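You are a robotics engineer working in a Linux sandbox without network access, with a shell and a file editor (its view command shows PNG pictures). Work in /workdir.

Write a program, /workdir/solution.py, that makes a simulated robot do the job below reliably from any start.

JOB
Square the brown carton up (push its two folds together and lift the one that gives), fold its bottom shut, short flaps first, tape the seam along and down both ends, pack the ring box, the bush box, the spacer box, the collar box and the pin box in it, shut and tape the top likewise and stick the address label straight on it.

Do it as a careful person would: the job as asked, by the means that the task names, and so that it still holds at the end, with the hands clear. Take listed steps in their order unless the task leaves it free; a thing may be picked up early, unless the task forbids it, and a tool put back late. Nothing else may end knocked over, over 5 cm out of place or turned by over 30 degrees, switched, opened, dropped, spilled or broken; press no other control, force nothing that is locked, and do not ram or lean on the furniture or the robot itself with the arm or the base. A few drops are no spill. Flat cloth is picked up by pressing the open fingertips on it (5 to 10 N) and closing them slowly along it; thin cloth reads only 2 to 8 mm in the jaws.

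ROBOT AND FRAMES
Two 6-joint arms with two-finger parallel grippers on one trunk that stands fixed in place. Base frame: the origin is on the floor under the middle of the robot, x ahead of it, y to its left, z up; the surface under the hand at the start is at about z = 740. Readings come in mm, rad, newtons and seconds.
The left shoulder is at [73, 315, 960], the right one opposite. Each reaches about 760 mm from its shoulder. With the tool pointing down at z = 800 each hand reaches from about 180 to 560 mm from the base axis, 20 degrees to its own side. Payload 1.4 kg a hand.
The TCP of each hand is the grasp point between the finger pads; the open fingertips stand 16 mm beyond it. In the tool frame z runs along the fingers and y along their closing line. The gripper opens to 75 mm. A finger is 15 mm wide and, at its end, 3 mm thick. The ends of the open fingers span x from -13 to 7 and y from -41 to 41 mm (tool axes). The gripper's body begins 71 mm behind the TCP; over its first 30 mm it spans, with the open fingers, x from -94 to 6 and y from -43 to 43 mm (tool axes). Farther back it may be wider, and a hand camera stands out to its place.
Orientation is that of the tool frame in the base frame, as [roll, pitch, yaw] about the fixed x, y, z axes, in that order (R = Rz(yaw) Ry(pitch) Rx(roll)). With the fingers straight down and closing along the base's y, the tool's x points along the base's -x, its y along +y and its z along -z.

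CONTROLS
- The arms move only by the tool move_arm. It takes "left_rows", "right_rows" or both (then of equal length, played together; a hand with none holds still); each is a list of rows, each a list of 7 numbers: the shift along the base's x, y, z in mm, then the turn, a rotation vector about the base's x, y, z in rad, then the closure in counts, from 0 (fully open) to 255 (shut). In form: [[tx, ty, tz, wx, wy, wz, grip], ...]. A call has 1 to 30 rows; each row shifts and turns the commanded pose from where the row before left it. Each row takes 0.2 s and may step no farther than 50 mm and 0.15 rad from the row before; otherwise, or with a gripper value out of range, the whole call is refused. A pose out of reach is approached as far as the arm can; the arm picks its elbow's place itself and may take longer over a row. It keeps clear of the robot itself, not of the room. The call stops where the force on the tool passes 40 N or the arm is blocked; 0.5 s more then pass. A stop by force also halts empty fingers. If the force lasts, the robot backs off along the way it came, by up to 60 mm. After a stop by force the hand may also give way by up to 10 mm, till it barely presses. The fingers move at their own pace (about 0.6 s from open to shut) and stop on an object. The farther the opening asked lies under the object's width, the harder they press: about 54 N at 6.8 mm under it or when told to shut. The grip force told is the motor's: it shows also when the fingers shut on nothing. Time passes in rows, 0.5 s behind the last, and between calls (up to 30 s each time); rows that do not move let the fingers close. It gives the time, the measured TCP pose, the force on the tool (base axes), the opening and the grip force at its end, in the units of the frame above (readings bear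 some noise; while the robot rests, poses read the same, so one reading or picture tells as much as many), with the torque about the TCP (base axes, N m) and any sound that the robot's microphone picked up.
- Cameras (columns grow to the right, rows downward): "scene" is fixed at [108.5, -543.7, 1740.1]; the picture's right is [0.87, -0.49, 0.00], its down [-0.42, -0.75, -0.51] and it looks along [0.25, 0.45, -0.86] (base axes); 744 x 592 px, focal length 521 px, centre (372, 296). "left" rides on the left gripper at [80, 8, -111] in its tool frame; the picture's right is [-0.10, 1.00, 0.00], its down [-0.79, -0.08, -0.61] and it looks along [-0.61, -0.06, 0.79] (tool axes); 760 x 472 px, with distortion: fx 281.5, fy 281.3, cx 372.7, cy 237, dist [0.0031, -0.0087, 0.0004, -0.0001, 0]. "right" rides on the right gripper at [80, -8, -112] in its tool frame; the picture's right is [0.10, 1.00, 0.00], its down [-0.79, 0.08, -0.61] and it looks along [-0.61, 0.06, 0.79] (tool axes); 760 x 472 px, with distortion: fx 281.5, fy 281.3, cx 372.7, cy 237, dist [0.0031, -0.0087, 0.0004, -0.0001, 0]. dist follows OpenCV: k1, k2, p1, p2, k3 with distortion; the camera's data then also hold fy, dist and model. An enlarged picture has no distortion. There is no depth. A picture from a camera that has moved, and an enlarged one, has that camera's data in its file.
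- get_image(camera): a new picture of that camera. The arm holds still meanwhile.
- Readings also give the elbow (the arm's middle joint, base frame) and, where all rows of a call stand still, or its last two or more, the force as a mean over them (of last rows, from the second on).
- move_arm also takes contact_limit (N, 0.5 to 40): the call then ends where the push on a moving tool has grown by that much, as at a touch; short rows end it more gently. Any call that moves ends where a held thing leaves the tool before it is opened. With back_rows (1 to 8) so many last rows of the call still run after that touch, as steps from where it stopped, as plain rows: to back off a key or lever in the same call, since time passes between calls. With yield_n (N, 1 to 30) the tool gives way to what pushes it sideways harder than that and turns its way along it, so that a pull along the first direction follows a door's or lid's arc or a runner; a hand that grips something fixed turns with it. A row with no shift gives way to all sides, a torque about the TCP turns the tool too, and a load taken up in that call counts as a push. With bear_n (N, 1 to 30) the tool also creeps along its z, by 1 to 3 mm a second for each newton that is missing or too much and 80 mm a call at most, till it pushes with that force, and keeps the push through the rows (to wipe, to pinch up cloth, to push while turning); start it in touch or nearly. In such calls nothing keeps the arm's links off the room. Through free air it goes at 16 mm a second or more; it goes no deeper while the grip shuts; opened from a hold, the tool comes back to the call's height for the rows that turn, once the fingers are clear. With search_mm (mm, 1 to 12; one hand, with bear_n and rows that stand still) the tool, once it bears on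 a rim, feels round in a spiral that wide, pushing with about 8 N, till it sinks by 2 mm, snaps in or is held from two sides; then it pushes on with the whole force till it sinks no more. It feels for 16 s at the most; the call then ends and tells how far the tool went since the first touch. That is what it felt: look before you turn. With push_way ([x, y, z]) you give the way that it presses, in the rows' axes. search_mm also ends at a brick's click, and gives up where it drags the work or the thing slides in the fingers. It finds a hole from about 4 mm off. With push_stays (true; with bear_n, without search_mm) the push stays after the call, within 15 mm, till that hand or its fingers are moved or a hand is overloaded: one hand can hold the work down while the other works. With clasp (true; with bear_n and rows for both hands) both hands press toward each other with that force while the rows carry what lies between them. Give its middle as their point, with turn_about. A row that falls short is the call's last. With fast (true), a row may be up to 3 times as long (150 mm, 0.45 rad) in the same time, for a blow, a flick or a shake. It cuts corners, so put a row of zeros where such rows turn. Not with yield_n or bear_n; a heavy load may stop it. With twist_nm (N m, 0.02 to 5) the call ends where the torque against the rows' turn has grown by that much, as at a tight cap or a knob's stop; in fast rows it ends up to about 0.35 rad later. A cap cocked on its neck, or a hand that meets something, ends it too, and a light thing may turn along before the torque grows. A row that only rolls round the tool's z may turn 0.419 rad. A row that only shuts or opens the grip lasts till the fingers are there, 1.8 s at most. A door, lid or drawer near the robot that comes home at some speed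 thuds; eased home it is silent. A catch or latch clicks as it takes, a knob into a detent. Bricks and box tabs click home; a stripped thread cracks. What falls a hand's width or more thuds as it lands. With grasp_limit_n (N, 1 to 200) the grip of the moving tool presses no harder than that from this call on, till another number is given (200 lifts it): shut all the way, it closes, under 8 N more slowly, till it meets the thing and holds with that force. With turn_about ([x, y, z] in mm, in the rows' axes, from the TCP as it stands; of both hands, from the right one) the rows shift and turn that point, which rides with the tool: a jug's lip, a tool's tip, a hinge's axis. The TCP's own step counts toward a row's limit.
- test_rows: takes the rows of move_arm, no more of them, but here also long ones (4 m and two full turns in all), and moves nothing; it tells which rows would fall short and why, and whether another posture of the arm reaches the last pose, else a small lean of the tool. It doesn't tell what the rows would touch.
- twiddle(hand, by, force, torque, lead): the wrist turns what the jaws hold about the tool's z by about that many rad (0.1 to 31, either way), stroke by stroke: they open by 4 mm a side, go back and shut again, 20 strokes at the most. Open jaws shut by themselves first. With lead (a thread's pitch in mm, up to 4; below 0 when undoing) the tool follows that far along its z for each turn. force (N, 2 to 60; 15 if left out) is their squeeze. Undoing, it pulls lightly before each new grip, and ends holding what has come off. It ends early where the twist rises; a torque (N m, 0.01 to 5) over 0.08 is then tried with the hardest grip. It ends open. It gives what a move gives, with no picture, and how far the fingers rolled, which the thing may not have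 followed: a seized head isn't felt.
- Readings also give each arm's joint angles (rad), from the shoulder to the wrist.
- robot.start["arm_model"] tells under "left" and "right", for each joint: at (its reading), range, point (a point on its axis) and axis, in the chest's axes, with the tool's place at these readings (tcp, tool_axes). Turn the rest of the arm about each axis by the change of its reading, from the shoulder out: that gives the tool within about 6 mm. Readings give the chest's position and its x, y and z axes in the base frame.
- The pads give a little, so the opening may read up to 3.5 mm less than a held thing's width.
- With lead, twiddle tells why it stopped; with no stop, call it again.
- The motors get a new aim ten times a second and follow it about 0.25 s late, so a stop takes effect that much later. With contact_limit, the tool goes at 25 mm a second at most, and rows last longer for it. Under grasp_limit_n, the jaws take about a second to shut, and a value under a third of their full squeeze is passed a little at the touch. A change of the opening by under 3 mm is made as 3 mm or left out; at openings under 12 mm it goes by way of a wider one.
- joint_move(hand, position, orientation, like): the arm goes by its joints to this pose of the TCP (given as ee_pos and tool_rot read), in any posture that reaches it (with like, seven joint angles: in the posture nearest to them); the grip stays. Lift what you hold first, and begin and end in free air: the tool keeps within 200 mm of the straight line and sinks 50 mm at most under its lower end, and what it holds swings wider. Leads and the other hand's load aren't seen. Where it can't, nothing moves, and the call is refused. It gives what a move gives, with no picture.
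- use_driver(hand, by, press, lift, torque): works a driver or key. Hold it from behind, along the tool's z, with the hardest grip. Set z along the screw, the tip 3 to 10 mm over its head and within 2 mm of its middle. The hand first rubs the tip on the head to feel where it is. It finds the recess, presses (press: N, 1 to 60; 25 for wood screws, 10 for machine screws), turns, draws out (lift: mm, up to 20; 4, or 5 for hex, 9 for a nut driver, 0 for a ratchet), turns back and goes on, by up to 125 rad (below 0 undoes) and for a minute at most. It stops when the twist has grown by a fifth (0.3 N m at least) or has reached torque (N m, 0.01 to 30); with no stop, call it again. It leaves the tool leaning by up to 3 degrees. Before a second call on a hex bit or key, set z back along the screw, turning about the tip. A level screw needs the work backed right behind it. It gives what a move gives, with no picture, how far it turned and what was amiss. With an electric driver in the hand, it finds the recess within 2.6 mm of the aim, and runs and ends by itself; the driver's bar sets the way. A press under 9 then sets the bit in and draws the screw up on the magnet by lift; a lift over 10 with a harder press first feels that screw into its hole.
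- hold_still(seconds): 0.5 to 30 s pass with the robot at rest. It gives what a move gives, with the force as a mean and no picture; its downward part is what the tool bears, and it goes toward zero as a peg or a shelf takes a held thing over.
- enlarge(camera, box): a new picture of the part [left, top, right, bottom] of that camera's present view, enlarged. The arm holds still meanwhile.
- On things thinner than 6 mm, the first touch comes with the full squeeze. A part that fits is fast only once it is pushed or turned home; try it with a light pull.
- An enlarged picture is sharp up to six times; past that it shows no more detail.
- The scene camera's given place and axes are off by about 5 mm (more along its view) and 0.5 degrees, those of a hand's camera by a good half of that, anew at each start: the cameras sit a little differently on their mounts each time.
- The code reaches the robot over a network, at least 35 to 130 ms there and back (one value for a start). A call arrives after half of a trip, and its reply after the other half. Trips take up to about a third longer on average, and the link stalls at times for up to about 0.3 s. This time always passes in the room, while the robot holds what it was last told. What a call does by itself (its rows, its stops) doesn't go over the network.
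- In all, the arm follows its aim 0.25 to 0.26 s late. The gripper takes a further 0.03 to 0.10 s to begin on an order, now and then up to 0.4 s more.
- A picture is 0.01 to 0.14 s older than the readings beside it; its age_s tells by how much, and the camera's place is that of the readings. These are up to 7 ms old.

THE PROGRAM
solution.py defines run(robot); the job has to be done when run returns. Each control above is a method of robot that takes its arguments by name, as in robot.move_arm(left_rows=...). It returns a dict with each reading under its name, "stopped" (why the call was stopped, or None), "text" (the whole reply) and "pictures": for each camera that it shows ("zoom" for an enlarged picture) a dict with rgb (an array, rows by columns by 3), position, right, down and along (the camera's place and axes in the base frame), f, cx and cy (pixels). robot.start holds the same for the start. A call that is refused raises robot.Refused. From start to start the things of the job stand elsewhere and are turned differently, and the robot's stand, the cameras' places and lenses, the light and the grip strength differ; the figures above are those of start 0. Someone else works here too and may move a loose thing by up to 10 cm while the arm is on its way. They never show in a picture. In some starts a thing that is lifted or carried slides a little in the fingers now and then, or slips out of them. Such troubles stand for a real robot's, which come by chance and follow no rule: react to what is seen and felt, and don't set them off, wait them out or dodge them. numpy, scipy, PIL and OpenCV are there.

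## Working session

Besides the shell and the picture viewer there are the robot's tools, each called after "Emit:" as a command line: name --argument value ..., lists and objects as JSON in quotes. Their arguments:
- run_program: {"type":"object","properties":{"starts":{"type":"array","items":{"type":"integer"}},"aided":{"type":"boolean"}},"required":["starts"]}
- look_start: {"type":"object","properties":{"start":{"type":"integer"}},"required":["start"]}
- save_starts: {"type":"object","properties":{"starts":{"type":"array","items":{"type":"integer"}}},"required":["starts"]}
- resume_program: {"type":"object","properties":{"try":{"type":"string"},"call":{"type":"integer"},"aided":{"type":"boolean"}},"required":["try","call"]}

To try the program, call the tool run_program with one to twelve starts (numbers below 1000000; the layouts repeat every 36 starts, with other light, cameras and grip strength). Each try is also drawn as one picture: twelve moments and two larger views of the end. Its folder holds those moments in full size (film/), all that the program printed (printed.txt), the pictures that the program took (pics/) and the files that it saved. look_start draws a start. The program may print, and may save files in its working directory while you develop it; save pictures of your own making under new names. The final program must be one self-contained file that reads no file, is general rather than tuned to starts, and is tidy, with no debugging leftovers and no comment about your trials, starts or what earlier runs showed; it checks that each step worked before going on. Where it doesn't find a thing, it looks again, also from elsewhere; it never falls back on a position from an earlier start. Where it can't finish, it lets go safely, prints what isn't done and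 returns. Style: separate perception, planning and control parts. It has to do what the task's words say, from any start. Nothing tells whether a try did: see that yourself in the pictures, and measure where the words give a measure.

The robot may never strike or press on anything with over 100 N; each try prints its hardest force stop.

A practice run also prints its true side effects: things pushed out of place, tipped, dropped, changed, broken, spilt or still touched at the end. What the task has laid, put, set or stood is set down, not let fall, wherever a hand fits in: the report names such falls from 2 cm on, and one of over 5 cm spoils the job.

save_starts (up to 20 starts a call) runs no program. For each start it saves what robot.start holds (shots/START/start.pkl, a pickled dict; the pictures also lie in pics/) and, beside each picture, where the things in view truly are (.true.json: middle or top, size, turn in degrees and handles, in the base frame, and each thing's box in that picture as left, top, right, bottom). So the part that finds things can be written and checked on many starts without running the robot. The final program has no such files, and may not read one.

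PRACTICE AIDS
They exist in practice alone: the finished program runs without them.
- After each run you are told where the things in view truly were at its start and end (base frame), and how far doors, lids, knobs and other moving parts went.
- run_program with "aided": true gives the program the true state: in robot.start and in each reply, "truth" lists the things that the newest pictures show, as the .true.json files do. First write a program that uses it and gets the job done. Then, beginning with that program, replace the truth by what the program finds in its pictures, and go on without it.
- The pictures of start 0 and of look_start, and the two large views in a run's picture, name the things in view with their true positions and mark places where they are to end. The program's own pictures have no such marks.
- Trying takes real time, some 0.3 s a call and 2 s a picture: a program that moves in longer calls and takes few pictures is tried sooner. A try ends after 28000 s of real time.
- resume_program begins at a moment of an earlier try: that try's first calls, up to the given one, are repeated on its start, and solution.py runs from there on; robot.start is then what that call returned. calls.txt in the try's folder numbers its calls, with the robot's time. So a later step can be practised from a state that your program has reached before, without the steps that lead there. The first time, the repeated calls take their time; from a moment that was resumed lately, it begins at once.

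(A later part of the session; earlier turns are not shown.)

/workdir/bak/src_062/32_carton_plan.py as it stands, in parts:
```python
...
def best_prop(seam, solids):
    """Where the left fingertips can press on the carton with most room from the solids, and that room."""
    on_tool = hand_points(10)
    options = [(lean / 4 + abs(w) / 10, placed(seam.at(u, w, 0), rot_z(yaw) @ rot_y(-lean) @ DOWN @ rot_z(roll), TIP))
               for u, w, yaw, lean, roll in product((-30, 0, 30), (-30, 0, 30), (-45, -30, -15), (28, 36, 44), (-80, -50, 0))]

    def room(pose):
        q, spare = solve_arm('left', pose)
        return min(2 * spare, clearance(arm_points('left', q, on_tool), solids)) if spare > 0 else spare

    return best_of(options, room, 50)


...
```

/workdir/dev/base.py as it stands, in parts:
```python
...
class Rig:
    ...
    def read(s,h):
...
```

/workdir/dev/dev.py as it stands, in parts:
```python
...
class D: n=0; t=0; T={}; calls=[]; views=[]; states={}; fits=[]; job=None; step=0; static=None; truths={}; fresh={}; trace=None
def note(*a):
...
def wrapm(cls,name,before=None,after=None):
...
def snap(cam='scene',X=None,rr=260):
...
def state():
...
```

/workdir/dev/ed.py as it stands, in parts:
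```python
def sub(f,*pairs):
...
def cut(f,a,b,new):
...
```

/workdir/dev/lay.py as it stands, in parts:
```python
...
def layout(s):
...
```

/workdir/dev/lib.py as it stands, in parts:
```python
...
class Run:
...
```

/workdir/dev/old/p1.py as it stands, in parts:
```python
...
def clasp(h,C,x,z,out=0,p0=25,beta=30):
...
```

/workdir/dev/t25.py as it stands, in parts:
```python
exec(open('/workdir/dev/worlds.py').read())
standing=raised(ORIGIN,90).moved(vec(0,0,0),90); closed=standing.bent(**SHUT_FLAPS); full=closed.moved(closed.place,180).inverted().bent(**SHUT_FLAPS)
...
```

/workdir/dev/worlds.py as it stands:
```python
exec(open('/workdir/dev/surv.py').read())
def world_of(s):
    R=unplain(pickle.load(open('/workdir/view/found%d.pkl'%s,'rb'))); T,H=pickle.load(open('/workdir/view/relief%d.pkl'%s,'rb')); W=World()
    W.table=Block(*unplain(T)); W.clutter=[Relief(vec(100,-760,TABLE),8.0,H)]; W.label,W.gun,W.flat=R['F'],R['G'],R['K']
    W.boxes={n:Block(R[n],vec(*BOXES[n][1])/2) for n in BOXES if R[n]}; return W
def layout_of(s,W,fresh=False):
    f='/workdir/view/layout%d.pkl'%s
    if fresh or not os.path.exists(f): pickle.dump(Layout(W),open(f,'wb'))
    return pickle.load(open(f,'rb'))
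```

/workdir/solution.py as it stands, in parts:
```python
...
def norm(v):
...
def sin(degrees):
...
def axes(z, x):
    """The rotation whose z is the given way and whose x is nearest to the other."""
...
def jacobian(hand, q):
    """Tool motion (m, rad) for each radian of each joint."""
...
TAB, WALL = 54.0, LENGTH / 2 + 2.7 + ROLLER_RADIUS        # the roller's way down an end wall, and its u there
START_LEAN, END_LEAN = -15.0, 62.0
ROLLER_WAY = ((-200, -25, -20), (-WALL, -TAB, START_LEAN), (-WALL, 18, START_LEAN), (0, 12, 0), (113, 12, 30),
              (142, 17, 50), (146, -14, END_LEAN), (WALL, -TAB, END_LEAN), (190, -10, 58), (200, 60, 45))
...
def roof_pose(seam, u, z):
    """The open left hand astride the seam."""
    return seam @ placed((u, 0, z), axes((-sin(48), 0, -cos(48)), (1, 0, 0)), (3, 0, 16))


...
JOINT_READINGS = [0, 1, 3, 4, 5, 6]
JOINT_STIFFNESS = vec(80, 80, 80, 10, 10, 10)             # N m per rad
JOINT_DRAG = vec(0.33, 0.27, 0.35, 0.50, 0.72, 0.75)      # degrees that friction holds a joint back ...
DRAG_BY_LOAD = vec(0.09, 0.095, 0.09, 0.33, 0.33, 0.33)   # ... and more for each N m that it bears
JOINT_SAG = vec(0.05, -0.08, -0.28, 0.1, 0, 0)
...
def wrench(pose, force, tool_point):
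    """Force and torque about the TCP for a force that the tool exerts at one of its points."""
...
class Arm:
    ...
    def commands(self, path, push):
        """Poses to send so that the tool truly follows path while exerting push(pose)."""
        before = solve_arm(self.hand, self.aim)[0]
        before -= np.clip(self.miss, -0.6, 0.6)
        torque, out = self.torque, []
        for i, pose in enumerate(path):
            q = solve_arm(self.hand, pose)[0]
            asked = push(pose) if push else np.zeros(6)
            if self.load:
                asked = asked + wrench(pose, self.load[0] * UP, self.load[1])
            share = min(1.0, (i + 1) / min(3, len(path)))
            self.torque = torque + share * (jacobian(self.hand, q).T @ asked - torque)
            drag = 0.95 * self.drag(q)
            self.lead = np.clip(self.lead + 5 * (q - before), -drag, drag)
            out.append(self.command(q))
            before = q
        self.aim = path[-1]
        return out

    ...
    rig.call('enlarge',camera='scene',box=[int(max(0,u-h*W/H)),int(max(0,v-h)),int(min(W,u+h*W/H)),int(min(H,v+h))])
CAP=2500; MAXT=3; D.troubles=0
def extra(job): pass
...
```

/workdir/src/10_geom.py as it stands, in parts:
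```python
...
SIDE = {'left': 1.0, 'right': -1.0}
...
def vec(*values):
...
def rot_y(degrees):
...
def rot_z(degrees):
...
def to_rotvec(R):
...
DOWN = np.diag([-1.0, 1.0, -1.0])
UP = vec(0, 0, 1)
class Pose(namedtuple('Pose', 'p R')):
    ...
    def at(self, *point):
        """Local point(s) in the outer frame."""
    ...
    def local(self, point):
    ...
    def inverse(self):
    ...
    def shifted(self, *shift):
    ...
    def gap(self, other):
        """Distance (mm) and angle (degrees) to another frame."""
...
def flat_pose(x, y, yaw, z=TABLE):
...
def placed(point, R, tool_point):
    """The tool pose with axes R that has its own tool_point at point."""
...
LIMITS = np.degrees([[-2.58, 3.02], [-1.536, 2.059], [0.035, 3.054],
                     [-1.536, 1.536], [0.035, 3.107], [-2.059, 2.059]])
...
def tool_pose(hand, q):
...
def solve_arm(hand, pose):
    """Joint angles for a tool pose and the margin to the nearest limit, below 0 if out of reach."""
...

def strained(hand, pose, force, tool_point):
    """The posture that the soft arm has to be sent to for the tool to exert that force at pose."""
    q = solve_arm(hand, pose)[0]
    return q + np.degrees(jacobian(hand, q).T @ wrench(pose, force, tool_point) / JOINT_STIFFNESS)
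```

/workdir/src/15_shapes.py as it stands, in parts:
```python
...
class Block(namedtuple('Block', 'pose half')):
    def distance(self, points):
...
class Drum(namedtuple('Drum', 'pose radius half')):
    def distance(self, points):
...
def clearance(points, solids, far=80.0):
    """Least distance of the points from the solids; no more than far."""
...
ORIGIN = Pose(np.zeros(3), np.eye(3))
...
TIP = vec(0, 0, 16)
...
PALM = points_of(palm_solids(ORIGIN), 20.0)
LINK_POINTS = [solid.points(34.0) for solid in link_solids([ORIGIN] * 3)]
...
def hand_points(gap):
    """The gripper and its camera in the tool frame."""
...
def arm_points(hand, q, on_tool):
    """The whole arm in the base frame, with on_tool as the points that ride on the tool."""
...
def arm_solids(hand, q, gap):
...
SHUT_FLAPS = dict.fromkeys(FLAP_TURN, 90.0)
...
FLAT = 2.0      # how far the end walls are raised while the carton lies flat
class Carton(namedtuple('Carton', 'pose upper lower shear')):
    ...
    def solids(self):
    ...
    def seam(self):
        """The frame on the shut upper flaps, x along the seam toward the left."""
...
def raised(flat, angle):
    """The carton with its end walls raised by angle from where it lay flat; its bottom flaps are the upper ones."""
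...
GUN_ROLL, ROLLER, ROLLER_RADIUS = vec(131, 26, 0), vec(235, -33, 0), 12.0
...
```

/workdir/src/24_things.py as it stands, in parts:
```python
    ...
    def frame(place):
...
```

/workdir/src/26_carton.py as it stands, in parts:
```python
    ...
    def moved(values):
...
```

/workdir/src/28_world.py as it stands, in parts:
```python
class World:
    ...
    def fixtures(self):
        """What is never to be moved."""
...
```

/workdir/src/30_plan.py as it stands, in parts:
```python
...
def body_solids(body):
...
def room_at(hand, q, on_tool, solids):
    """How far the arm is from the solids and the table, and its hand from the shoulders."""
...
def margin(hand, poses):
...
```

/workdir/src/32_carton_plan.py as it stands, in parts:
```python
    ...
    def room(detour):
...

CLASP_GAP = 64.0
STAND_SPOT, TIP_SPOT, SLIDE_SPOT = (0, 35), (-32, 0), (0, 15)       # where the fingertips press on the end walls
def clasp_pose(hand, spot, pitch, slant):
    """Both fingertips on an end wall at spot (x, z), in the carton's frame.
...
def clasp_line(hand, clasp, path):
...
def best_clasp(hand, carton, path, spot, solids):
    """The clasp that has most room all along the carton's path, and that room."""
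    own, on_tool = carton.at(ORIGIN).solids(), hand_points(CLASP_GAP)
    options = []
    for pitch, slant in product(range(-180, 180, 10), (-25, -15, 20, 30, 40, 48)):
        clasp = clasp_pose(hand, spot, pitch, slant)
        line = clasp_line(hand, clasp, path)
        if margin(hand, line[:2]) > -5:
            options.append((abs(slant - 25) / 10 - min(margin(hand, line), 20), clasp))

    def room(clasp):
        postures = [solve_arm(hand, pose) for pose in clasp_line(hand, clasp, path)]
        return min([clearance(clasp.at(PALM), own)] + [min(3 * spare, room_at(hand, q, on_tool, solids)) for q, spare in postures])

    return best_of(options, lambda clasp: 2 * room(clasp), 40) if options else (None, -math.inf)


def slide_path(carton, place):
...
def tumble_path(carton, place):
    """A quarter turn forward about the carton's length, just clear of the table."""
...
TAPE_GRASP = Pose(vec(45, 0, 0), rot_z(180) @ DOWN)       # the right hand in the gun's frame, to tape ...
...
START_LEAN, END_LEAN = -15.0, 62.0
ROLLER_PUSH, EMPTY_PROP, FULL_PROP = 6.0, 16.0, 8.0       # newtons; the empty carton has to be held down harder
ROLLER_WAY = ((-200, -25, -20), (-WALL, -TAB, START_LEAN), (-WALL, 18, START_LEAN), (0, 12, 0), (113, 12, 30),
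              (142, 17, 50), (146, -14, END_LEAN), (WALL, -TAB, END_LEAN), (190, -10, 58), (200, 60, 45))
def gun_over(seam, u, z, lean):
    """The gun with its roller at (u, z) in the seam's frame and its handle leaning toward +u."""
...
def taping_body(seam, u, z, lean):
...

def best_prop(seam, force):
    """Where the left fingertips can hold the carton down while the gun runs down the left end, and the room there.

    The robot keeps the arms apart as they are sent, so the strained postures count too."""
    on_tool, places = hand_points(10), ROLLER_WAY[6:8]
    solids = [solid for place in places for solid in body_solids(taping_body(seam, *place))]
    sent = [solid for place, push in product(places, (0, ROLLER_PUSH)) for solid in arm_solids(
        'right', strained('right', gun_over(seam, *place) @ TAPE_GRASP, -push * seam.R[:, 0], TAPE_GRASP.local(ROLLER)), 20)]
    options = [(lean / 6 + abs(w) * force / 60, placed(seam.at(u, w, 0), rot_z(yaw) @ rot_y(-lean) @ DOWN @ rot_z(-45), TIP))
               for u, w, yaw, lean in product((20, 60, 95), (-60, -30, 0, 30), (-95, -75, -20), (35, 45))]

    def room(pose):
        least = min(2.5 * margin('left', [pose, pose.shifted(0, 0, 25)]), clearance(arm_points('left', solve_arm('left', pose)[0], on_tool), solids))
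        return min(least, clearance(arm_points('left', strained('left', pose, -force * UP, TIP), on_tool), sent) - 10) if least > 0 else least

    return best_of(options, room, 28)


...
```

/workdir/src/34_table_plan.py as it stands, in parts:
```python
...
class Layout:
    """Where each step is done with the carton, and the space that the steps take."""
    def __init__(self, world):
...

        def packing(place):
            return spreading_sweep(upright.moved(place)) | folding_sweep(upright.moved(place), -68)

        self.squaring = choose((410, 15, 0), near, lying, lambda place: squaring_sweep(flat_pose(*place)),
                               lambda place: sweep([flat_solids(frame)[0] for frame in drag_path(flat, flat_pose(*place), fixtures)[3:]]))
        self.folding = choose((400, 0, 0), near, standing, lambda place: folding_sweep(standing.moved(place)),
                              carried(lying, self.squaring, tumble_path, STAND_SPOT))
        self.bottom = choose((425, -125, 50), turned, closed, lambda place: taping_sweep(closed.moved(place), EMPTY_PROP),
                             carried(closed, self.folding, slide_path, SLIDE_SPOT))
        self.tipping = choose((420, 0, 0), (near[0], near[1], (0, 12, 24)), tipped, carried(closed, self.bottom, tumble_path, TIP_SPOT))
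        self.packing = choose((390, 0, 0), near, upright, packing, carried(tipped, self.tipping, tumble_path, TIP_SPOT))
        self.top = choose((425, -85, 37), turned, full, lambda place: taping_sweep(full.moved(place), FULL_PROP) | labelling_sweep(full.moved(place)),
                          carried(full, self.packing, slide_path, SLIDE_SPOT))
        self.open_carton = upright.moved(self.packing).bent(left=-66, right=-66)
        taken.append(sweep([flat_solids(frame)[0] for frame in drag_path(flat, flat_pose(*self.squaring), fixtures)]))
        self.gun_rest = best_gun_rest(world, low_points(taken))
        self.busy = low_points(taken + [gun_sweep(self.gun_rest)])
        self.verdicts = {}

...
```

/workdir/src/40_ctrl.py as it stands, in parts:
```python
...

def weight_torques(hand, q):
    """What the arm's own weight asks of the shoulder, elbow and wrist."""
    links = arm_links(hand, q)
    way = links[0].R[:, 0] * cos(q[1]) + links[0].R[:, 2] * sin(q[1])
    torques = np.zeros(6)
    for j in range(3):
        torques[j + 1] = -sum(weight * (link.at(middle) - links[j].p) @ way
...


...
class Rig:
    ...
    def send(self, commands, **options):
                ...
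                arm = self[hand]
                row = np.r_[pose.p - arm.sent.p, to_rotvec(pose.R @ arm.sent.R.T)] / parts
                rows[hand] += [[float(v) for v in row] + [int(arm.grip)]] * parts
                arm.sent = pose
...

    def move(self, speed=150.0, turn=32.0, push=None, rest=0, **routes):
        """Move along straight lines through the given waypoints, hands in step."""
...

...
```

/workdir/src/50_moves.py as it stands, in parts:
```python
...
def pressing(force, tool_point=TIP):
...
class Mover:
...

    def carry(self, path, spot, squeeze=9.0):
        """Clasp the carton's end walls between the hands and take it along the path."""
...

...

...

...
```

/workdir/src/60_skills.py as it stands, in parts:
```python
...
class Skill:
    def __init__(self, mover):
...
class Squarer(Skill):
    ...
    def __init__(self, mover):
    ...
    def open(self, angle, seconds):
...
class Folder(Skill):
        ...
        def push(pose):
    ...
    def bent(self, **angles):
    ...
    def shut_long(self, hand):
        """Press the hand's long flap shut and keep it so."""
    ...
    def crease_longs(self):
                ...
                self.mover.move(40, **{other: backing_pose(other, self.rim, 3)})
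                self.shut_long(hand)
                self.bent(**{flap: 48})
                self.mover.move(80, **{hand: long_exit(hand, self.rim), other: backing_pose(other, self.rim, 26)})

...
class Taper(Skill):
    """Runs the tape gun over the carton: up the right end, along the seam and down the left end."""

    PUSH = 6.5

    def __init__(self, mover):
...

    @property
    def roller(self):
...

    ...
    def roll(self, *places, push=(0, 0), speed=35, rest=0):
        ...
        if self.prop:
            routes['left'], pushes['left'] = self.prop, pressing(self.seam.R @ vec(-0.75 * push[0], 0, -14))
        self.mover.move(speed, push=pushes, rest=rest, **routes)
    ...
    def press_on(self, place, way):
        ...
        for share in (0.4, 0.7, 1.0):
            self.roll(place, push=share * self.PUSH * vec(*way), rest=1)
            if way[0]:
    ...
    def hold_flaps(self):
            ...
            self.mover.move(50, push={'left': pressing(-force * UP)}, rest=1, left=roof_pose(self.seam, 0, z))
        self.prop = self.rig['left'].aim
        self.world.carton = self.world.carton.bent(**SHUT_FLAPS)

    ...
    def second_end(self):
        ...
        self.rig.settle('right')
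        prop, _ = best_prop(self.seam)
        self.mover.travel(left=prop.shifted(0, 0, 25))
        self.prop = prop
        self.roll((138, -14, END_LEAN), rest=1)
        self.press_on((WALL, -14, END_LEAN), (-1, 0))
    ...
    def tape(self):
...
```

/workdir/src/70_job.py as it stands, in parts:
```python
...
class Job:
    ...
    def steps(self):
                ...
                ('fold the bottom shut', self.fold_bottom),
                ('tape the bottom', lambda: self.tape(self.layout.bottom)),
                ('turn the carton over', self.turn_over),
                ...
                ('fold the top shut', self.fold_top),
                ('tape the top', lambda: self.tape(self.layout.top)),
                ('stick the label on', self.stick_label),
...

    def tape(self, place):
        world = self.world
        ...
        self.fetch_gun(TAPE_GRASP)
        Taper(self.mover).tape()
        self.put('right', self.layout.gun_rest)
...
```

```bash
cd /workdir; cat > /tmp/e.py <<'E'
exec(open('/workdir/dev/ed.py').read())
sub('34',"(425, -125, 50), turned","(420, -115, 52), turned","(425, -85, 37), turned","(440, -85, 36), turned")
cut('60','    PUSH = 6.5\n','    @property','''    def __init__(self, mover, prop_force):
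        super().__init__(mover)
        self.seam, self.grasp, self.prop_force = self.world.carton.seam, TAPE_GRASP, prop_force
        self.prop = None        # where the left hand holds the carton down, and how hard

''')
sub('60',"""            routes['left'], pushes['left'] = self.prop, pressing(self.seam.R @ vec(-0.75 * push[0], 0, -14))""","""            routes['left'], pushes['left'] = self.prop[0], pressing(-self.prop[1] * UP)""",
"self.prop = self.rig['left'].aim\n","self.prop = (self.rig['left'].aim, 15)\n",
"prop, _ = best_prop(self.seam)","prop, _ = best_prop(self.seam, self.prop_force)","self.prop = prop\n","self.prop = (prop, self.prop_force)\n")
s=open('/workdir/src/60_skills.py').read().replace('self.PUSH','ROLLER_PUSH'); open('/workdir/src/60_skills.py','w').write(s)
sub('70',"self.tape(self.layout.bottom)","self.tape(self.layout.bottom, EMPTY_PROP)","self.tape(self.layout.top)","self.tape(self.layout.top, FULL_PROP)","def tape(self, place):","def tape(self, place, prop_force):","Taper(self.mover).tape()","Taper(self.mover, prop_force).tape()")
E
python3 /tmp/e.py; cat > dev/t27.py <<'E'
exec(open('/workdir/dev/worlds.py').read())
rooms=[]
_bp=best_place
def best_place(world,wanted,spans,carton,*works):
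    p=_bp(world,wanted,spans,carton,*works); F=world.fixtures(); rooms.append('%s%s'%(p.astype(int).tolist(),[round(w(p).room(F)) for w in works])); return p
for s in map(int,sys.argv[1:]):
    W=world_of(s); W.carton=raised(W.flat,FLAT); t=time.time(); rooms.clear()
    try: L=Layout(W); print(s,*[r.replace(' ','') for r in rooms],L.gun_rest.p[:2].astype(int),'%.0fs'%(time.time()-t),flush=True)
    except Trouble as e: print(s,*rooms,e)
E
(timeout 550 python3 dev/t27.py 0 1 2 3 4 5 6 7 8 9 > /tmp/o1 2>&1 &  timeout 550 python3 dev/t27.py 13 16 23 10 11 12 14 15 > /tmp/o2 2>&1; wait); cat /tmp/o1 /tmp/o2
```

```text
0 [390,-35,0][20,80] [340,-25,0][29,19] [440,-90,40][8,2] [420,0,0][2] [390,-50,0][20,15] [440,-85,36][23,33] [ 310 -400] 55s
1 [450,-35,0][21,80] [420,25,0][30,19] [440,-90,40][8,2] [440,0,0][2] [410,0,0][32,27] [460,-85,36][26,20] [ 410 -420] 30s
2 [410,-10,0][23,49] [380,0,0][54,20] [440,-90,40][8,2] [420,0,0][2] [390,-25,0][20,19] [460,-110,30][22,24] [ 390 -460] 47s
3 [370,-35,0][22,74] [340,-25,0][29,19] [440,-90,40][8,2] [420,0,0][2] [390,-50,0][20,16] [440,-85,36][23,33] [ 310 -400] 52s
4 [410,-60,0][25,80] [380,-50,0][43,22] [440,-90,40][8,2] [420,0,0][2] [410,-75,0][17,16] [440,-85,36][23,38] [ 350 -420] 45s
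5 [410,-35,0][21,80] [380,-50,0][43,19] [440,-90,40][8,2] [420,0,0][2] [390,-25,0][20,26] [460,-60,36][25,17] [ 330 -360] 68s
6 [410,-35,0][21,74] [380,-50,0][43,19] [440,-90,40][8,2] [420,0,0][2] [410,-75,0][17,16] [440,-85,36][23,44] [ 330 -400] 44s
7 [410,-35,0][22,80] [380,-50,0][43,19] [440,-90,40][8,2] [420,0,0][2] [390,-25,0][20,23] [440,-85,36][23,28] [ 370 -420] 34s
8 [390,-35,0][20,43] [340,-25,0][29,19] [420,-65,40][-1,5] [400,-25,0][18] [390,-50,0][20,11] [420,-110,30][19,26] [ 310 -360] 69s
9 [390,-60,0][23,49] [360,-50,0][41,22] [420,-90,40][-2,6] [420,0,0][17] [390,-50,0][20,15] [420,-110,30][19,21] [ 290 -420] 75s
13 [410,-35,0][20,61] [380,-50,0][43,19] [420,-65,40][-4,-6] [420,0,0][16] [390,-50,0][20,16] [420,-110,30][19,17] [ 230 -360] 71s
16 [350,-60,0][24,43] [360,-25,0][45,9] [420,-90,40][-2,6] [420,0,0][17] [410,-75,0][17,16] [420,-110,30][19,21] [ 270 -420] 70s
23 [330,-60,0][25,49] [340,-50,0][32,11] [420,-90,40][-2,3] [420,0,0][17] [370,-25,0][9,8] [420,-110,30][19,26] [ 270 -460] 72s
10 [370,-35,0][23,48] [340,-25,0][29,19] [440,-90,40][8,2] [420,0,0][2] [410,-75,0][17,16] [440,-85,36][23,44] [ 310 -420] 52s
11 [410,-35,0][22,80] [380,-50,0][43,19] [440,-90,40][8,2] [420,0,0][-2] [390,-25,0][20,20] [440,-85,36][23,19] [ 350 -400] 47s
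12 [430,-35,0][22,80] [400,-25,0][43,24] [440,-90,40][8,2] [420,0,0][2] [390,-25,0][20,29] [460,-60,36][25,17] [ 330 -360] 59s
14 [470,-60,0][28,80] [420,0,0][22,16] [440,-90,40][8,2] [440,0,0][2] [430,0,0][41,24] [460,-60,36][25,37] [ 370 -360] 24s
Traceback (most recent call last):
  File "/workdir/dev/t27.py", line 7, in <module>
    W=world_of(s); W.carton=raised(W.flat,FLAT); t=time.time(); rooms.clear()
  File "<string>", line 3, in world_of
FileNotFoundError: [Errno 2] No such file or directory: '/workdir/view/found15.pkl'
```

```bash
cd /workdir; cat > /tmp/a.py <<'E'
exec(open('/workdir/dev/lib.py').read())
lying=raised(ORIGIN,90); closed=lying.moved(lying.place,90).bent(**SHUT_FLAPS)
hp=hand_points(10); GI=TAPE_GRASP.inverse()
def study(carton,place,F=16,top=3):
    seam=carton.moved(vec(*place)).seam; places=ROLLER_WAY[6:8]
    A=[solid for place in places for solid in body_solids(taping_body(seam,*place))]
    B=[solid for place,push in product(places,(0,6)) for solid in arm_solids('right',strained('right',gun_over(seam,*place)@TAPE_GRASP,-push*seam.R[:,0],TAPE_GRASP.local(ROLLER)),20)]
    out=[]
    for u,w,yaw,lean,spin in product((-40,20,80),(-35,0,35),(-110,-80,-50,-20,10),(30,45,60),(-135,-90,-45,0,45,90)):
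        pose=placed(seam.at(u,w,0),rot_z(yaw)@rot_y(-lean)@DOWN@rot_z(spin),TIP)
        m=margin('left',[pose,pose.shifted(0,0,25)])
        if m<5: continue
        q=solve_arm('left',pose)[0]; P=arm_points('left',q,hp); a=clearance(P,A)
        if a<15 or pose.at(PALM)[:,2].min()<seam.p[2]+8: continue
        P=arm_points('left',strained('left',pose,-F*UP,TIP),hp); d=np.array([b.distance(P) for b in B]); i,j=np.unravel_index(d.argmin(),d.shape)
        out.append((d.min(),a,m,u,w,yaw,lean,spin,i%13,np.searchsorted(np.cumsum([len(hp)]+[len(x) for x in LINK_POINTS]),j,'right')))
    out.sort(reverse=True); print(place,*[np.round(o).astype(int) for o in out[:top]],sep='\n   ')
for p in ((430,-100,32),(430,-140,32),(430,-120,38)): study(closed,p,top=5)
E
time python3 /tmp/a.py; cat > /tmp/b.py <<'E'
exec(open('/workdir/dev/lib.py').read())
lying=raised(ORIGIN,90); closed=lying.moved(lying.place,90).bent(**SHUT_FLAPS).moved(vec(390,-25,0))
own=closed.at(ORIGIN).solids(); on_tool=hand_points(CLASP_GAP)
for place in ((420,-115,52),(430,-120,46),(430,-100,40)):
  for kind,path,spot in (('slide',slide_path(closed,vec(*place)),SLIDE_SPOT),('tumble',tumble_path(closed.moved(vec(*place)),vec(420,0,12)),TIP_SPOT)):
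    for hand in SIDE:
        out=[]
        for pitch,slant in product(range(-180,180,10),(-25,-15,20,30,40,48,58,68,76)):
            c=clasp_pose(hand,spot,pitch,slant); line=clasp_line(hand,c,path); m=margin(hand,line)
            if m>0: out.append((min(3*m,clearance(c.at(PALM),own),min(room_at(hand,solve_arm(hand,p)[0],on_tool,[]) for p in line)),m,pitch,slant))
        out.sort(reverse=True); print(place,kind,hand,*[np.round(o).astype(int) for o in out[:3]])
E
python3 /tmp/b.py
```

```text
(430, -100, 32)
   [ 28  17  48  20  35 -80  45  45   0   3]
   [ 22  17  44  20   0 -80  45  45   3   3]
   [ 14  34  47  20  35 -20  45 -45   5   0]
   [ 11  22  55  20 -35 -20  45 -45   5   0]
   [ 10  28  32  20  35 -50  30 -90   3   3]
(430, -140, 32)
   [ 29  17  51  20  35 -80  45  45   3   2]
   [ 21  17  48  20   0 -80  45  45   3   3]
   [ 19  22  52  20 -35 -20  45 -45   5   0]
   [ 15  32  45  20  35 -20  45 -45   5   0]
   [ 13  21  44  20 -35 -80  45  45   3   3]
(430, -120, 38)
   [ 31  18  50  20  35 -80  45  45   3   3]
   [ 30  19  66  20 -35 -50  45  45   3   3]
   [ 28  18  46  20   0 -80  45  45   3   3]
   [ 27  27  42  20 -35 -80  45  45  12   3]
   [ 16  19  53  20 -35 -20  45 -45   5   0]
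(420, -115, 52) slide left [ 57  23 -90 -25] [  53   21 -100  -25] [ 53  22 -80 -25]
(420, -115, 52) slide right [27 16 40 68] [26  9 30 68] [19  6 50 68]
(420, -115, 52) tumble left [  43   20 -160  -25] [  42   20 -150  -25] [  41   17 -140  -25]
(420, -115, 52) tumble right [22  7 10 68] [19  6  0 76] [19 11 10 76]
(430, -120, 46) slide left [ 57  23 -90 -25] [  53   24 -100  -25] [ 53  23 -80 -25]
(430, -120, 46) slide right [27 18 50 68] [27 16 40 68] [26  9 30 68]
(430, -120, 46) tumble left [  43   16 -160  -25] [  42   20 -150  -25] [  41   17 -140  -25]
(430, -120, 46) tumble right [25  8 10 68] [19 11 10 76] [17  6  0 76]
(430, -100, 40) slide left [ 57  20 -90 -25] [  53   20 -100  -25] [ 53  21 -80 -25]
(430, -100, 40) slide right [38 14 50 58] [38 19 40 58] [36 12 30 58]
(430, -100, 40) tumble left [  42   15 -150  -25] [  41   17 -140  -25] [  41   15 -130  -25]
(430, -100, 40) tumble right [27 13 10 68] [20  7 10 58] [19 11 10 76]
real	0m4.481s
user	0m4.520s
sys	0m0.107s
```

```bash
cd /workdir; cat > /tmp/e.py <<'E'
exec(open('/workdir/dev/ed.py').read())
sub('34',"(420, -115, 52), turned","(425, -115, 48), turned")
sub('32',"rot_z(yaw) @ rot_y(-lean) @ DOWN @ rot_z(-45), TIP))\n               for u, w, yaw, lean in product((20, 60, 95), (-60, -30, 0, 30), (-95, -75, -20), (35, 45))]",
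"rot_z(yaw) @ rot_y(-lean) @ DOWN @ rot_z(spin), TIP))\n               for u, w, (yaw, spin), lean in product((20, 70), (-60, -30, 0), ((-95, -45), (-85, 45), (-60, 45), (-20, -45)), (35, 45))]",
"(-25, -15, 20, 30, 40, 48)","(-25, -15, 20, 30, 40, 48, 58, 68)")
sub('32','''        return min([clearance(clasp.at(PALM), own)] +''','''        sent = [strained(hand, frame @ clasp, -SIDE[hand] * SQUEEZE * frame.R[:, 1], TIP) for frame in (path[0], path[-1])]
        return min([clearance(clasp.at(PALM), own), 10 + 3 * np.min([sent - LIMITS[:, 0], LIMITS[:, 1] - sent])]
                   +''',"CLASP_GAP = 64.0","CLASP_GAP, SQUEEZE = 64.0, 9.0")
sub('50',"squeeze=9.0","squeeze=SQUEEZE")
E
python3 /tmp/e.py; (timeout 550 python3 dev/t27.py 0 1 2 8 > /tmp/o1 2>&1 &  timeout 550 python3 dev/t27.py 13 16 23 11 > /tmp/o2 2>&1; wait); cat /tmp/o1 /tmp/o2
```

```text
0 [390,-35,0][20,80] [340,-25,0][29,19] [445,-115,42][14,40] [420,0,0][21] [390,-50,0][20,15] [440,-85,36][23,44] [ 310 -400] 47s
1 [450,-35,0][21,80] [420,25,0][30,19] [485,-115,48][26,30] [460,0,0][22] [410,0,0][32,36] [460,-85,36][28,52] [ 410 -420] 17s
2 [410,-10,0][23,49] [380,0,0][54,20] [445,-115,42][14,39] [420,0,0][21] [390,-25,0][20,19] [440,-85,36][23,21] [ 390 -460] 34s
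8 [390,-35,0][20,43] [340,-25,0][29,19] [425,-140,36][13,27] [420,-50,0][23] [390,-50,0][20,19] [420,-110,30][19,34] [ 310 -360] 64s
13 [410,-35,0][20,61] [380,-50,0][43,19] [425,-165,36][14,35] [420,0,0][7] [390,-50,0][20,16] [420,-110,30][19,31] [ 230 -360] 78s
16 [350,-60,0][24,43] [360,-25,0][45,9] [425,-165,36][14,49] [400,0,0][20] [370,-25,0][9,11] [440,-85,30][20,33] [ 270 -420] 50s
23 [330,-60,0][25,49] [340,-50,0][32,11] [445,-115,36][15,26] [400,0,0][27] [390,-50,0][20,10] [440,-85,36][23,39] [ 270 -440] 49s
11 [410,-35,0][22,80] [380,-50,0][43,19] [465,-90,48][17,22] [420,0,0][27] [390,-25,0][20,20] [440,-85,36][23,36] [ 350 -400] 34s
```

```bash
cd /workdir; cat > /tmp/e.py <<'E'
exec(open('/workdir/dev/ed.py').read())
sub('40','''    def move(self, speed=150.0''','''    def allows(self, **postures):
        """Whether the robot would let itself be sent through these postures, hands in step."""
        rows = {}
        for hand, way in postures.items():
            arm = self[hand]
            poses = [arm.sent] + [tool_pose(hand, q - arm.fault[:6]) for q in way]
            rows[hand + '_rows'] = [row_between(a, b).tolist() + [arm.grip] for a, b in zip(poses, poses[1:])]
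        text = self.robot.test_rows(**rows)['text']
        print(text, file=sys.stdout)
        return 'would' not in text

    def move(self, speed=150.0''',"row = np.r_[pose.p - arm.sent.p, to_rotvec(pose.R @ arm.sent.R.T)] / parts\n                rows[hand] += [[float(v) for v in row] + [int(arm.grip)]] * parts","rows[hand] += [(row_between(arm.sent, pose) / parts).tolist() + [arm.grip]] * parts",
'''def weight_torques(''','''def row_between(start, end):
    return np.r_[end.p - start.p, to_rotvec(end.R @ start.R.T)]


def weight_torques(''')
sub('32','''def best_prop(''','''def second_end_postures(seam):
    """The postures that the right arm is sent to while the gun runs down the left end."""
    return [strained('right', gun_over(seam, *place) @ TAPE_GRASP, -push * seam.R[:, 0], TAPE_GRASP.local(ROLLER))
            for place, push in zip((ROLLER_WAY[6], ROLLER_WAY[6], ROLLER_WAY[7], ROLLER_WAY[7]), (0, ROLLER_PUSH, ROLLER_PUSH, 0))]


def best_prop(''','''    on_tool, places = hand_points(10), ROLLER_WAY[6:8]
    solids = [solid for place in places for solid in body_solids(taping_body(seam, *place))]
    sent = [solid for place, push in product(places, (0, ROLLER_PUSH)) for solid in arm_solids(
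        'right', strained('right', gun_over(seam, *place) @ TAPE_GRASP, -push * seam.R[:, 0], TAPE_GRASP.local(ROLLER)), 20)]
''','''    on_tool = hand_points(10)
    solids = [solid for place in ROLLER_WAY[6:8] for solid in body_solids(taping_body(seam, *place))]
    sent = [solid for q in second_end_postures(seam) for solid in arm_solids('right', q, 20)]
''')
sub('60',"""        self.prop = (prop, self.prop_force)
""","""        forces = [share * self.prop_force for share in (1, 0.75, 0.5)]
        self.prop = (prop, next((force for force in forces if self.rig.allows(
            left=[strained('left', prop, -1.1 * force * UP, TIP)] * 4, right=second_end_postures(self.seam))), 3))
""")
sub('60',"""                self.shut_long(hand)
                self.bent(**{flap: 48})""","""                self.shut_long(hand)
                self.bent(**{flap: 48})""")
E
python3 /tmp/e.py; cat > dev/x1.py <<'E'
MAXT=0
def extra(job):
    W=job.world; c=W.carton; W.carton=raised(flat_pose(*job.layout.squaring),FLAT); job.layout=Layout(W); W.carton=c; D.static=None
    note('layout',*[getattr(job.layout,k) for k in 'squaring folding bottom tipping packing top'.split()])
    wrapm(Taper,'tape',after=lambda s,r,*a,**k: (snap(X=W.carton.pose.p+50*UP,rr=200),state()))
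E
python3 dev/build.py 14 x1 071_start1 239
```

```text
/workdir/runs/071_start1 117484
```

Emit:
resume_program --try "071_start1" --call 239 --aided true

```text
start 1: the program ran to its end; ended at 482 s after 35 calls; force stops 0; side effects: order gun is still touched; order gun does not stay where it was left; picture: runs/073_start1/film.png
truly, at the start (base frame, mm): brown carton middle [441.0, 65.0, 742.0], turned -90.0 degrees; ring box middle [463.0, 315.0, 760.0], turned 2.0 degrees; brown carton inside top [397.0, 65.0, 828.0], turned -90.0 degrees; bush box middle [372.0, 427.0, 757.0], turned 162.0 degrees; spacer box middle [546.0, 300.0, 755.0], turned 70.0 degrees; collar box middle [467.0, 410.0, 756.0], turned 5.0 degrees; pin box middle [531.0, -488.0, 754.0], turned 36.0 degrees; address label middle [664.0, 286.0, 815.0], turned -88.0 degrees; brown carton back bottom flap middle [347.0, -105.0, 752.0], turned to 0.0 degrees (shut 90.0, open 0.0); brown carton front bottom flap middle [347.0, 65.0, 742.0], turned to 0.0 degrees (shut 90.0, open 0.0); brown carton right bottom flap middle [350.0, -140.0, 745.0], turned to -0.0 degrees (shut 90.0, open 0.0); brown carton left bottom flap middle [352.0, 100.0, 749.0], turned to 0.0 degrees (shut 90.0, open 0.0); brown carton back wall middle [440.0, -105.0, 752.0], turned to 178.0 degrees (shut 90.0, open 0.0); brown carton left wall middle [441.0, 100.0, 749.0], turned to 2.0 degrees (shut 90.0, open 0.0); brown carton back top flap middle [534.0, -106.0, 752.0], turned to 0.0 degrees (shut 90.0, open 0.0); brown carton front top flap middle [535.0, 64.0, 742.0], turned to 0.0 degrees (shut 90.0, open 0.0)
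truly, at the end (base frame, mm): brown carton middle [438.0, -181.0, 876.0], turned -43.0 degrees; ring box middle [376.0, 533.0, 760.0], turned 1.0 degrees; brown carton inside top [497.0, -118.0, 921.0], turned -43.0 degrees; bush box middle [372.0, 427.0, 757.0], turned 162.0 degrees; spacer box middle [546.0, 300.0, 755.0], turned 70.0 degrees; collar box middle [467.0, 410.0, 756.0], turned 5.0 degrees; pin box middle [531.0, -488.0, 754.0], turned 36.0 degrees; address label middle [664.0, 286.0, 815.0], turned -88.0 degrees; brown carton back bottom flap middle [530.0, -77.0, 954.0], turned to 52.2 degrees (shut 90.0, open 0.0); brown carton front bottom flap middle [461.0, -156.0, 954.0], turned to 52.2 degrees (shut 90.0, open 0.0); red tape gun middle [675.0, -280.0, 979.0], turned 120.0 degrees; brown carton left bottom flap middle [439.0, -62.0, 921.0], turned to 92.9 degrees (shut 90.0, open 0.0); brown carton right bottom flap middle [553.0, -171.0, 921.0], turned to 93.5 degrees (shut 90.0, open 0.0); brown carton back wall middle [553.0, -52.0, 876.0], turned to 88.9 degrees (shut 90.0, open 0.0); brown carton left wall middle [406.0, -34.0, 876.0], turned to 91.1 degrees (shut 90.0, open 0.0); brown carton right wall middle [585.0, -199.0, 876.0], turned to 91.1 degrees (shut 90.0, open 0.0)
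truly, parts that move: brown carton back bottom flap turns from 90 (shut) to 0 (open) degrees: 0 at the start, -1.5 to 90.4 on the way, 52.2 at the end; brown carton front bottom flap turns from 90 (shut) to 0 (open) degrees: 0 at the start, -1.3 to 90.4 on the way, 52.2 at the end; brown carton right bottom flap turns from 90 (shut) to 0 (open) degrees: -0 at the start, -0 to 93.9 on the way, 93.5 at the end; brown carton left bottom flap turns from 90 (shut) to 0 (open) degrees: 0 at the start, 0 to 93.4 on the way, 92.9 at the end; brown carton back wall turns from 90 (shut) to 0 (open) degrees: 178 at the start, 88.9 to 178 on the way, 88.9 at the end; brown carton left wall turns from 90 (shut) to 0 (open) degrees: 2 at the start, 2 to 92.1 on the way, 91.1 at the end; brown carton back top flap turns from 90 (shut) to 0 (open) degrees: 0 at the start, -0.1 to 2.9 on the way, 0.4 at the end; brown carton front top flap turns from 90 (shut) to 0 (open) degrees: 0 at the start, 0 to 1.9 on the way, 0.4 at the end
tape the bottom: stopped in row 6 (left hand): the arm was blocked (hand on something outside); the commanded pose is now the measured one
^^^^^^^^^^^^^^^^^^^^^^^^^^^^^^^^^^^^
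                      for hand, path in paths.items()})
                      ^^^^^^^^^^^^^^^^^^^^^^^^^^^^^^^^^
  File "solution.py", line 3114, in send
    if not D.film: return _send(s,commands,**o)
                          ~~~~~^^^^^^^^^^^^^^^^
  File "solution.py", line 1940, in send
    self.call('move_arm', **{hand + '_rows': part[first:first + CALL_ROWS] for hand, part in rows.items()},
    ~~~~~~~~~^^^^^^^^^^^^^^^^^^^^^^^^^^^^^^^^^^^^^^^^^^^^^^^^^^^^^^^^^^^^^^^^^^^^^^^^^^^^^^^^^^^^^^^^^^^^^^
              **options)
              ^^^^^^^^^^
  File "solution.py", line 3014, in g
    if after: after(s,r,*a,**k)
              ~~~~~^^^^^^^^^^^^
  File "solution.py", line 3025, in called
    if D.t-D.t0>CAP or D.troubles>MAXT: raise RuntimeError('dev cap')
                                        ^^^^^^^^^^^^^^^^^^^^^^^^^^^^^
RuntimeError: dev cap
```

```bash
cd /workdir; cat > dev/tr.sh <<'E'
#!/bin/bash
# tr.sh RUN [from-call] : the trace without tracebacks
for d in /workdir/runs/$1*; do echo "-- $(basename $d)"; grep -E '^ *[0-9]+ +[0-9]+s ' $d/trace.txt | awk -v a=${2:-0} -v b=${3:-99999} '$1>=a && $1<=b' | grep -v 'PRINT ^^^' | sed -E 's/ +/ /g; s/\[ /[/g; s/\. /  /g; s/ +/ /g' | cut -c1-${W:-200}; done
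E
chmod +x dev/tr.sh; dev/tr.sh 073; cat > dev/fo.py <<'E'
exec(open('/workdir/dev/lib.py').read())
r=Run(sys.argv[1])
for n in range(int(sys.argv[2]),int(sys.argv[3])+1):
    c=r.calls.get(n)
    if c and c[1]=='move_arm': print(n,*['%s F%s g%.0f e%s q%s'%(h[0],vec(*c[2][h+'_force']),c[2][h+'_finger_gap'],c[3][h][1]-c[3][h][0],np.degrees(np.array(c[2][h+'_joint angles'])[JOINT_READINGS]).round().astype(int)) for h in (sys.argv[4:] or SIDE)])
E
python3 dev/fo.py 073 265 274 left
```

```text
-- 073_start1
 239 0s layout [450 -35 0] [420 25 0] [485 -115 48] [460 0 0] [410 0 0] [460 -85 36]
 239 0s == 4 tape the bottom
 239 0s > carry (0, 15) 11.0
 253 438s carton [483 -120.9 46.6] z 877 up 1.00 shear 0.2 l=88 r=98 n=49 f=49 fit 0.97 moved [-2 -5.9 -1.4] err [4.3 2.8 1.5] | bb=50 fb=49 lb=93 rb=94 ft=0 bw=89 lw=91 rw=91 0.2s
 258 449s red tape gun [408.8 -424.9 769 ] -89 err [3.9 4.2 0 ] 1.5 tilt 0
 258 449s > pick right lean 0 gap 50 [408.8 -424.9 769 ]/-89 4.0 [425.6 -524.6 769 ]
 263 460s gap 21.8
 263 460s > hold_flaps
 272 478s > first_end
 273 480s !! stopped stopped in row 6 (left hand): the arm was blocked (hand on something outside); the commanded pose is now the measured one ('left', array([-0.2, -0.2, 1 ]), array([4.1, -5.4, 8.2])
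 273 480s PRINT tape the bottom: stopped in row 6 (left hand): the arm was blocked (hand on something outside); the commanded pose is now the measured one
 273 480s > recover
265 l F[-9.3  9.1 -7. ] g72 e[-28.8   8.3  14. ] q[47 33 54 43 96  1]
266 l F[-9.8  8.6 -6.5] g72 e[-0.3 -2.   1.8] q[45 40 46 43 92  3]
267 l F[ 0.7 -1.2  3.4] g72 e[-2.7 -1.1  1.4] q[45 40 52 38 92  3]
268 l F[-1.5  1.2  2. ] g72 e[ 0.5 -1.6 -0.7] q[45 40 52 36 92  3]
269 l F[-10.    9.   -5.9] g72 e[-0.   0.2 -1.1] q[44 41 52 38 92  3]
270 l F[ 7.8 -7.3  6.5] g72 e[-2.7  0.9 -7.1] q[45 40 63 29 93  3]
271 l F[ 2.9 -3.8  9.5] g60 e[-2.4  2.5 -4.8] q[45 40 68 24 92  3]
272 l F[ 4.  -5.1 11.6] g36 e[-1.6  0.6 -2.9] q[45 40 69 23 93  3]
273 l F[-0.2 -0.2  1. ] g36 e[ 4.1 -5.4  8.2] q[45 39 69 20 93  3]
```

```bash
cd /workdir; cat > /tmp/a.py <<'E'
exec(open('/workdir/dev/lib.py').read())
def dev(q,f,name):
    p=tool_pose('left',vec(*q)); s=strained('left',p,vec(*f),TIP); print(name,s-q,'%.0f mm %.1f deg'%p.gap(tool_pose('left',s)),tool_pose('left',s).p-p.p)
dev((43.7,31.9,82.3,19.1,78.4,-10.6),(0,0,-14),'ok')
dev((43.7,31.9,82.3,19.1,78.4,-10.6),(0,0,-22),'blocked')
dev((45,40,69,23,93,3),(0,0,-11),'ok')
dev((45,40,69,23,93,3),(0,0,-15),'blocked')
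r=Run('070')
for n in sorted(r.calls):
    c=r.calls[n]
    if c[1]=='move_arm' and c[2]['left_force'][2]>14: q=np.degrees(np.array(c[2]['left_joint angles'])[JOINT_READINGS]); print(n,c[2]['left_force'],q); dev(q,(-2,0,-19),'070')
for f in glob.glob('runs/*/trace.txt')+glob.glob('runs/*/printed.txt'):
    for l in open(f):
        if 'blocked' in l and 'PRINT' not in l and 'Stopped' not in l: print(f[5:16],l[:100].strip()); break
E
python3 /tmp/a.py
```

```text
ok [ 0.   5.4  4.  12.5  1.6 -0. ] 120 mm 22.0 deg [-49.9  54.  -94.8]
blocked [ 0.   8.6  6.4 19.6  2.5 -0. ] 182 mm 34.6 deg [ -84.6   90.8 -133.7]
ok [-0.   4.6  3.2 10.1 -0.3 -0. ] 102 mm 18.0 deg [-40.8  39.5 -84.8]
blocked [-0.   6.3  4.4 13.8 -0.4 -0. ] 137 mm 24.5 deg [ -58.3   56.6 -110.3]
217 [0.9, -1.7, 20.1] [ 21.8  26.   89.2  39.5  46.4 -56.1]
070 [ 0.4  6.   4.8 10.7  8.6  0.5] 110 mm 23.4 deg [-58.4  45.1 -82.1]
218 [1.7, -2.2, 21.3] [ 21.8  26.   89.2  39.6  46.4 -56.1]
070 [ 0.4  6.   4.8 10.6  8.7  0.5] 110 mm 23.4 deg [-58.2  45.  -81.9]
219 [2.4, -2.0, 20.0] [ 21.8  26.   89.2  39.6  46.4 -56.1]
070 [ 0.4  6.   4.8 10.6  8.7  0.5] 110 mm 23.4 deg [-58.2  45.  -81.9]
220 [1.5, -3.0, 20.8] [ 21.8  26.   89.2  39.6  46.4 -56.1]
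070 [ 0.4  6.   4.8 10.6  8.7  0.5] 110 mm 23.4 deg [-58.2  45.  -81.9]
221 [1.9, -1.8, 20.7] [ 21.7  26.   89.2  39.6  46.4 -56.1]
070 [ 0.4  6.   4.8 10.6  8.7  0.5] 110 mm 23.4 deg [-58.3  45.  -81.9]
072_start1/ 284   478s   !! stopped stopped in row 5 (left hand): the arm was blocked (hand on something outsid
073_start1/ 273   480s   !! stopped stopped in row 6 (left hand): the arm was blocked (hand on something outsid
068_start1/ 249   441s   !! stopped stopped in row 13 (right hand): the arm was blocked (forearm on something o
014_start6/ !! stopped 22 stopped in row 5 (right hand): the arm was blocked (hand on something outside); the
041_start6/ !! stopped 219 stopped in row 1 (left hand): the arm was blocked (arm near the other arm); the com
044_start6/ !! stopped 225 stopped in row 3 (left hand): the arm was blocked (hand on something outside); the
073_start1/ tape the bottom: stopped in row 6 (left hand): the arm was blocked (hand on something outside); the
068_start1/ fold the bottom shut: stopped in row 13 (right hand): the arm was blocked (forearm on something outs
```

```bash
cd /workdir; cat > /tmp/e.py <<'E'
exec(open('/workdir/dev/ed.py').read())
sub('10','''def strained(''','''def joint_torques(hand, q, asked):
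    """What the joints have to exert for a wrench; less if the arm would give so far that it counts as blocked."""
    motion = jacobian(hand, q)
    torques = motion.T @ asked
    return torques / max(1.0, 1000 * norm(motion[:3] @ (torques / JOINT_STIFFNESS)) / MOST_GIVE)


def strained(''',"jacobian(hand, q).T @ wrench(pose, force, tool_point) / JOINT_STIFFNESS","joint_torques(hand, q, wrench(pose, force, tool_point)) / JOINT_STIFFNESS",
"       # N m per rad\n","       # N m per rad\nMOST_GIVE = 116.0                                   # mm that the tool may stay behind its command\n")
sub('40',"jacobian(self.hand, q).T @ asked - torque","joint_torques(self.hand, q, asked) - torque")
sub('32',"seam @ placed((u, 0, z), axes((-sin(48)","seam @ placed((ROOF_AT + u, 0, z), axes((-sin(48)","START_LEAN, END_LEAN = -15.0, 62.0\n","START_LEAN, END_LEAN, ROOF_AT = -15.0, 62.0, 25.0\n")
E
python3 /tmp/e.py; python3 dev/build.py 14 - 073_start1 253; sed -i 's/^CAP=2500; MAXT=3/CAP=2500; MAXT=0/' solution.py; echo "MAXT=0" > dev/m0.py
```

```text
/workdir/runs/073_start1 105236
```

Emit:
resume_program --try "073_start1" --call 253 --aided true

```text
start 1: the program ran to its end; ended at 546 s after 50 calls; force stops 0; side effects: order gun is still touched; picture: runs/074_start1/film.png
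truly, at the start (base frame, mm): brown carton middle [441.0, 65.0, 742.0], turned -90.0 degrees; ring box middle [463.0, 315.0, 760.0], turned 2.0 degrees; brown carton inside top [397.0, 65.0, 828.0], turned -90.0 degrees; bush box middle [372.0, 427.0, 757.0], turned 162.0 degrees; spacer box middle [546.0, 300.0, 755.0], turned 70.0 degrees; collar box middle [467.0, 410.0, 756.0], turned 5.0 degrees; pin box middle [531.0, -488.0, 754.0], turned 36.0 degrees; address label middle [664.0, 286.0, 815.0], turned -88.0 degrees; brown carton back bottom flap middle [347.0, -105.0, 752.0], turned to 0.0 degrees (shut 90.0, open 0.0); brown carton front bottom flap middle [347.0, 65.0, 742.0], turned to 0.0 degrees (shut 90.0, open 0.0); brown carton right bottom flap middle [350.0, -140.0, 745.0], turned to -0.0 degrees (shut 90.0, open 0.0); brown carton left bottom flap middle [352.0, 100.0, 749.0], turned to 0.0 degrees (shut 90.0, open 0.0); brown carton back wall middle [440.0, -105.0, 752.0], turned to 178.0 degrees (shut 90.0, open 0.0); brown carton left wall middle [441.0, 100.0, 749.0], turned to 2.0 degrees (shut 90.0, open 0.0); brown carton back top flap middle [534.0, -106.0, 752.0], turned to 0.0 degrees (shut 90.0, open 0.0); brown carton front top flap middle [535.0, 64.0, 742.0], turned to 0.0 degrees (shut 90.0, open 0.0)
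truly, at the end (base frame, mm): brown carton middle [434.0, -181.0, 876.0], turned -44.0 degrees; ring box middle [376.0, 533.0, 760.0], turned 1.0 degrees; brown carton inside top [494.0, -119.0, 921.0], turned -44.0 degrees; bush box middle [372.0, 427.0, 757.0], turned 162.0 degrees; spacer box middle [546.0, 300.0, 755.0], turned 70.0 degrees; collar box middle [467.0, 410.0, 756.0], turned 5.0 degrees; pin box middle [531.0, -488.0, 754.0], turned 36.0 degrees; address label middle [664.0, 286.0, 815.0], turned -88.0 degrees; brown carton left bottom flap middle [436.0, -62.0, 920.0], turned to 94.2 degrees (shut 90.0, open 0.0); red tape gun middle [312.0, 45.0, 969.0], turned -46.0 degrees; brown carton back bottom flap middle [522.0, -85.0, 927.0], turned to 90.4 degrees (shut 90.0, open 0.0); brown carton front bottom flap middle [464.0, -150.0, 927.0], turned to 90.3 degrees (shut 90.0, open 0.0); brown carton left wall middle [405.0, -33.0, 876.0], turned to 91.0 degrees (shut 90.0, open 0.0); brown carton back wall middle [552.0, -54.0, 876.0], turned to 89.0 degrees (shut 90.0, open 0.0); brown carton right bottom flap middle [549.0, -173.0, 921.0], turned to 93.5 degrees (shut 90.0, open 0.0); brown carton left top flap middle [406.0, -34.0, 787.0], turned to 1.2 degrees (shut 90.0, open 0.0)
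truly, parts that move: brown carton back bottom flap turns from 90 (shut) to 0 (open) degrees: 0 at the start, 0 to 90.5 on the way, 90.4 at the end; brown carton front bottom flap turns from 90 (shut) to 0 (open) degrees: 0 at the start, 0 to 90.4 on the way, 90.3 at the end; brown carton right bottom flap turns from 90 (shut) to 0 (open) degrees: -0 at the start, -0 to 93.7 on the way, 93.5 at the end; brown carton left bottom flap turns from 90 (shut) to 0 (open) degrees: 0 at the start, 0 to 94.2 on the way, 94.2 at the end; brown carton back wall turns from 90 (shut) to 0 (open) degrees: 178 at the start, 88.9 to 178 on the way, 89 at the end; brown carton left wall turns from 90 (shut) to 0 (open) degrees: 2 at the start, 2 to 92.1 on the way, 91 at the end; brown carton back top flap turns from 90 (shut) to 0 (open) degrees: 0 at the start, 0 to 0 on the way, 0 at the end; brown carton front top flap turns from 90 (shut) to 0 (open) degrees: 0 at the start, 0 to 0.4 on the way, 0.4 at the end
every row is in reach
tape the bottom: stopped in row 3 (left hand): the arm was blocked (hand on something outside); the commanded pose is now the measured one
^^^^^^^^^^^^^^^^^^^^^^^^^^^^^^^^^^^^
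                      for hand, path in paths.items()})
                      ^^^^^^^^^^^^^^^^^^^^^^^^^^^^^^^^^
  File "solution.py", line 3122, in send
    if not D.film: return _send(s,commands,**o)
                          ~~~~~^^^^^^^^^^^^^^^^
  File "solution.py", line 1948, in send
    self.call('move_arm', **{hand + '_rows': part[first:first + CALL_ROWS] for hand, part in rows.items()},
    ~~~~~~~~~^^^^^^^^^^^^^^^^^^^^^^^^^^^^^^^^^^^^^^^^^^^^^^^^^^^^^^^^^^^^^^^^^^^^^^^^^^^^^^^^^^^^^^^^^^^^^^
              **options)
              ^^^^^^^^^^
  File "solution.py", line 3022, in g
    if after: after(s,r,*a,**k)
              ~~~~~^^^^^^^^^^^^
  File "solution.py", line 3033, in called
    if D.t-D.t0>CAP or D.troubles>MAXT: raise RuntimeError('dev cap')
                                        ^^^^^^^^^^^^^^^^^^^^^^^^^^^^^
RuntimeError: dev cap
```

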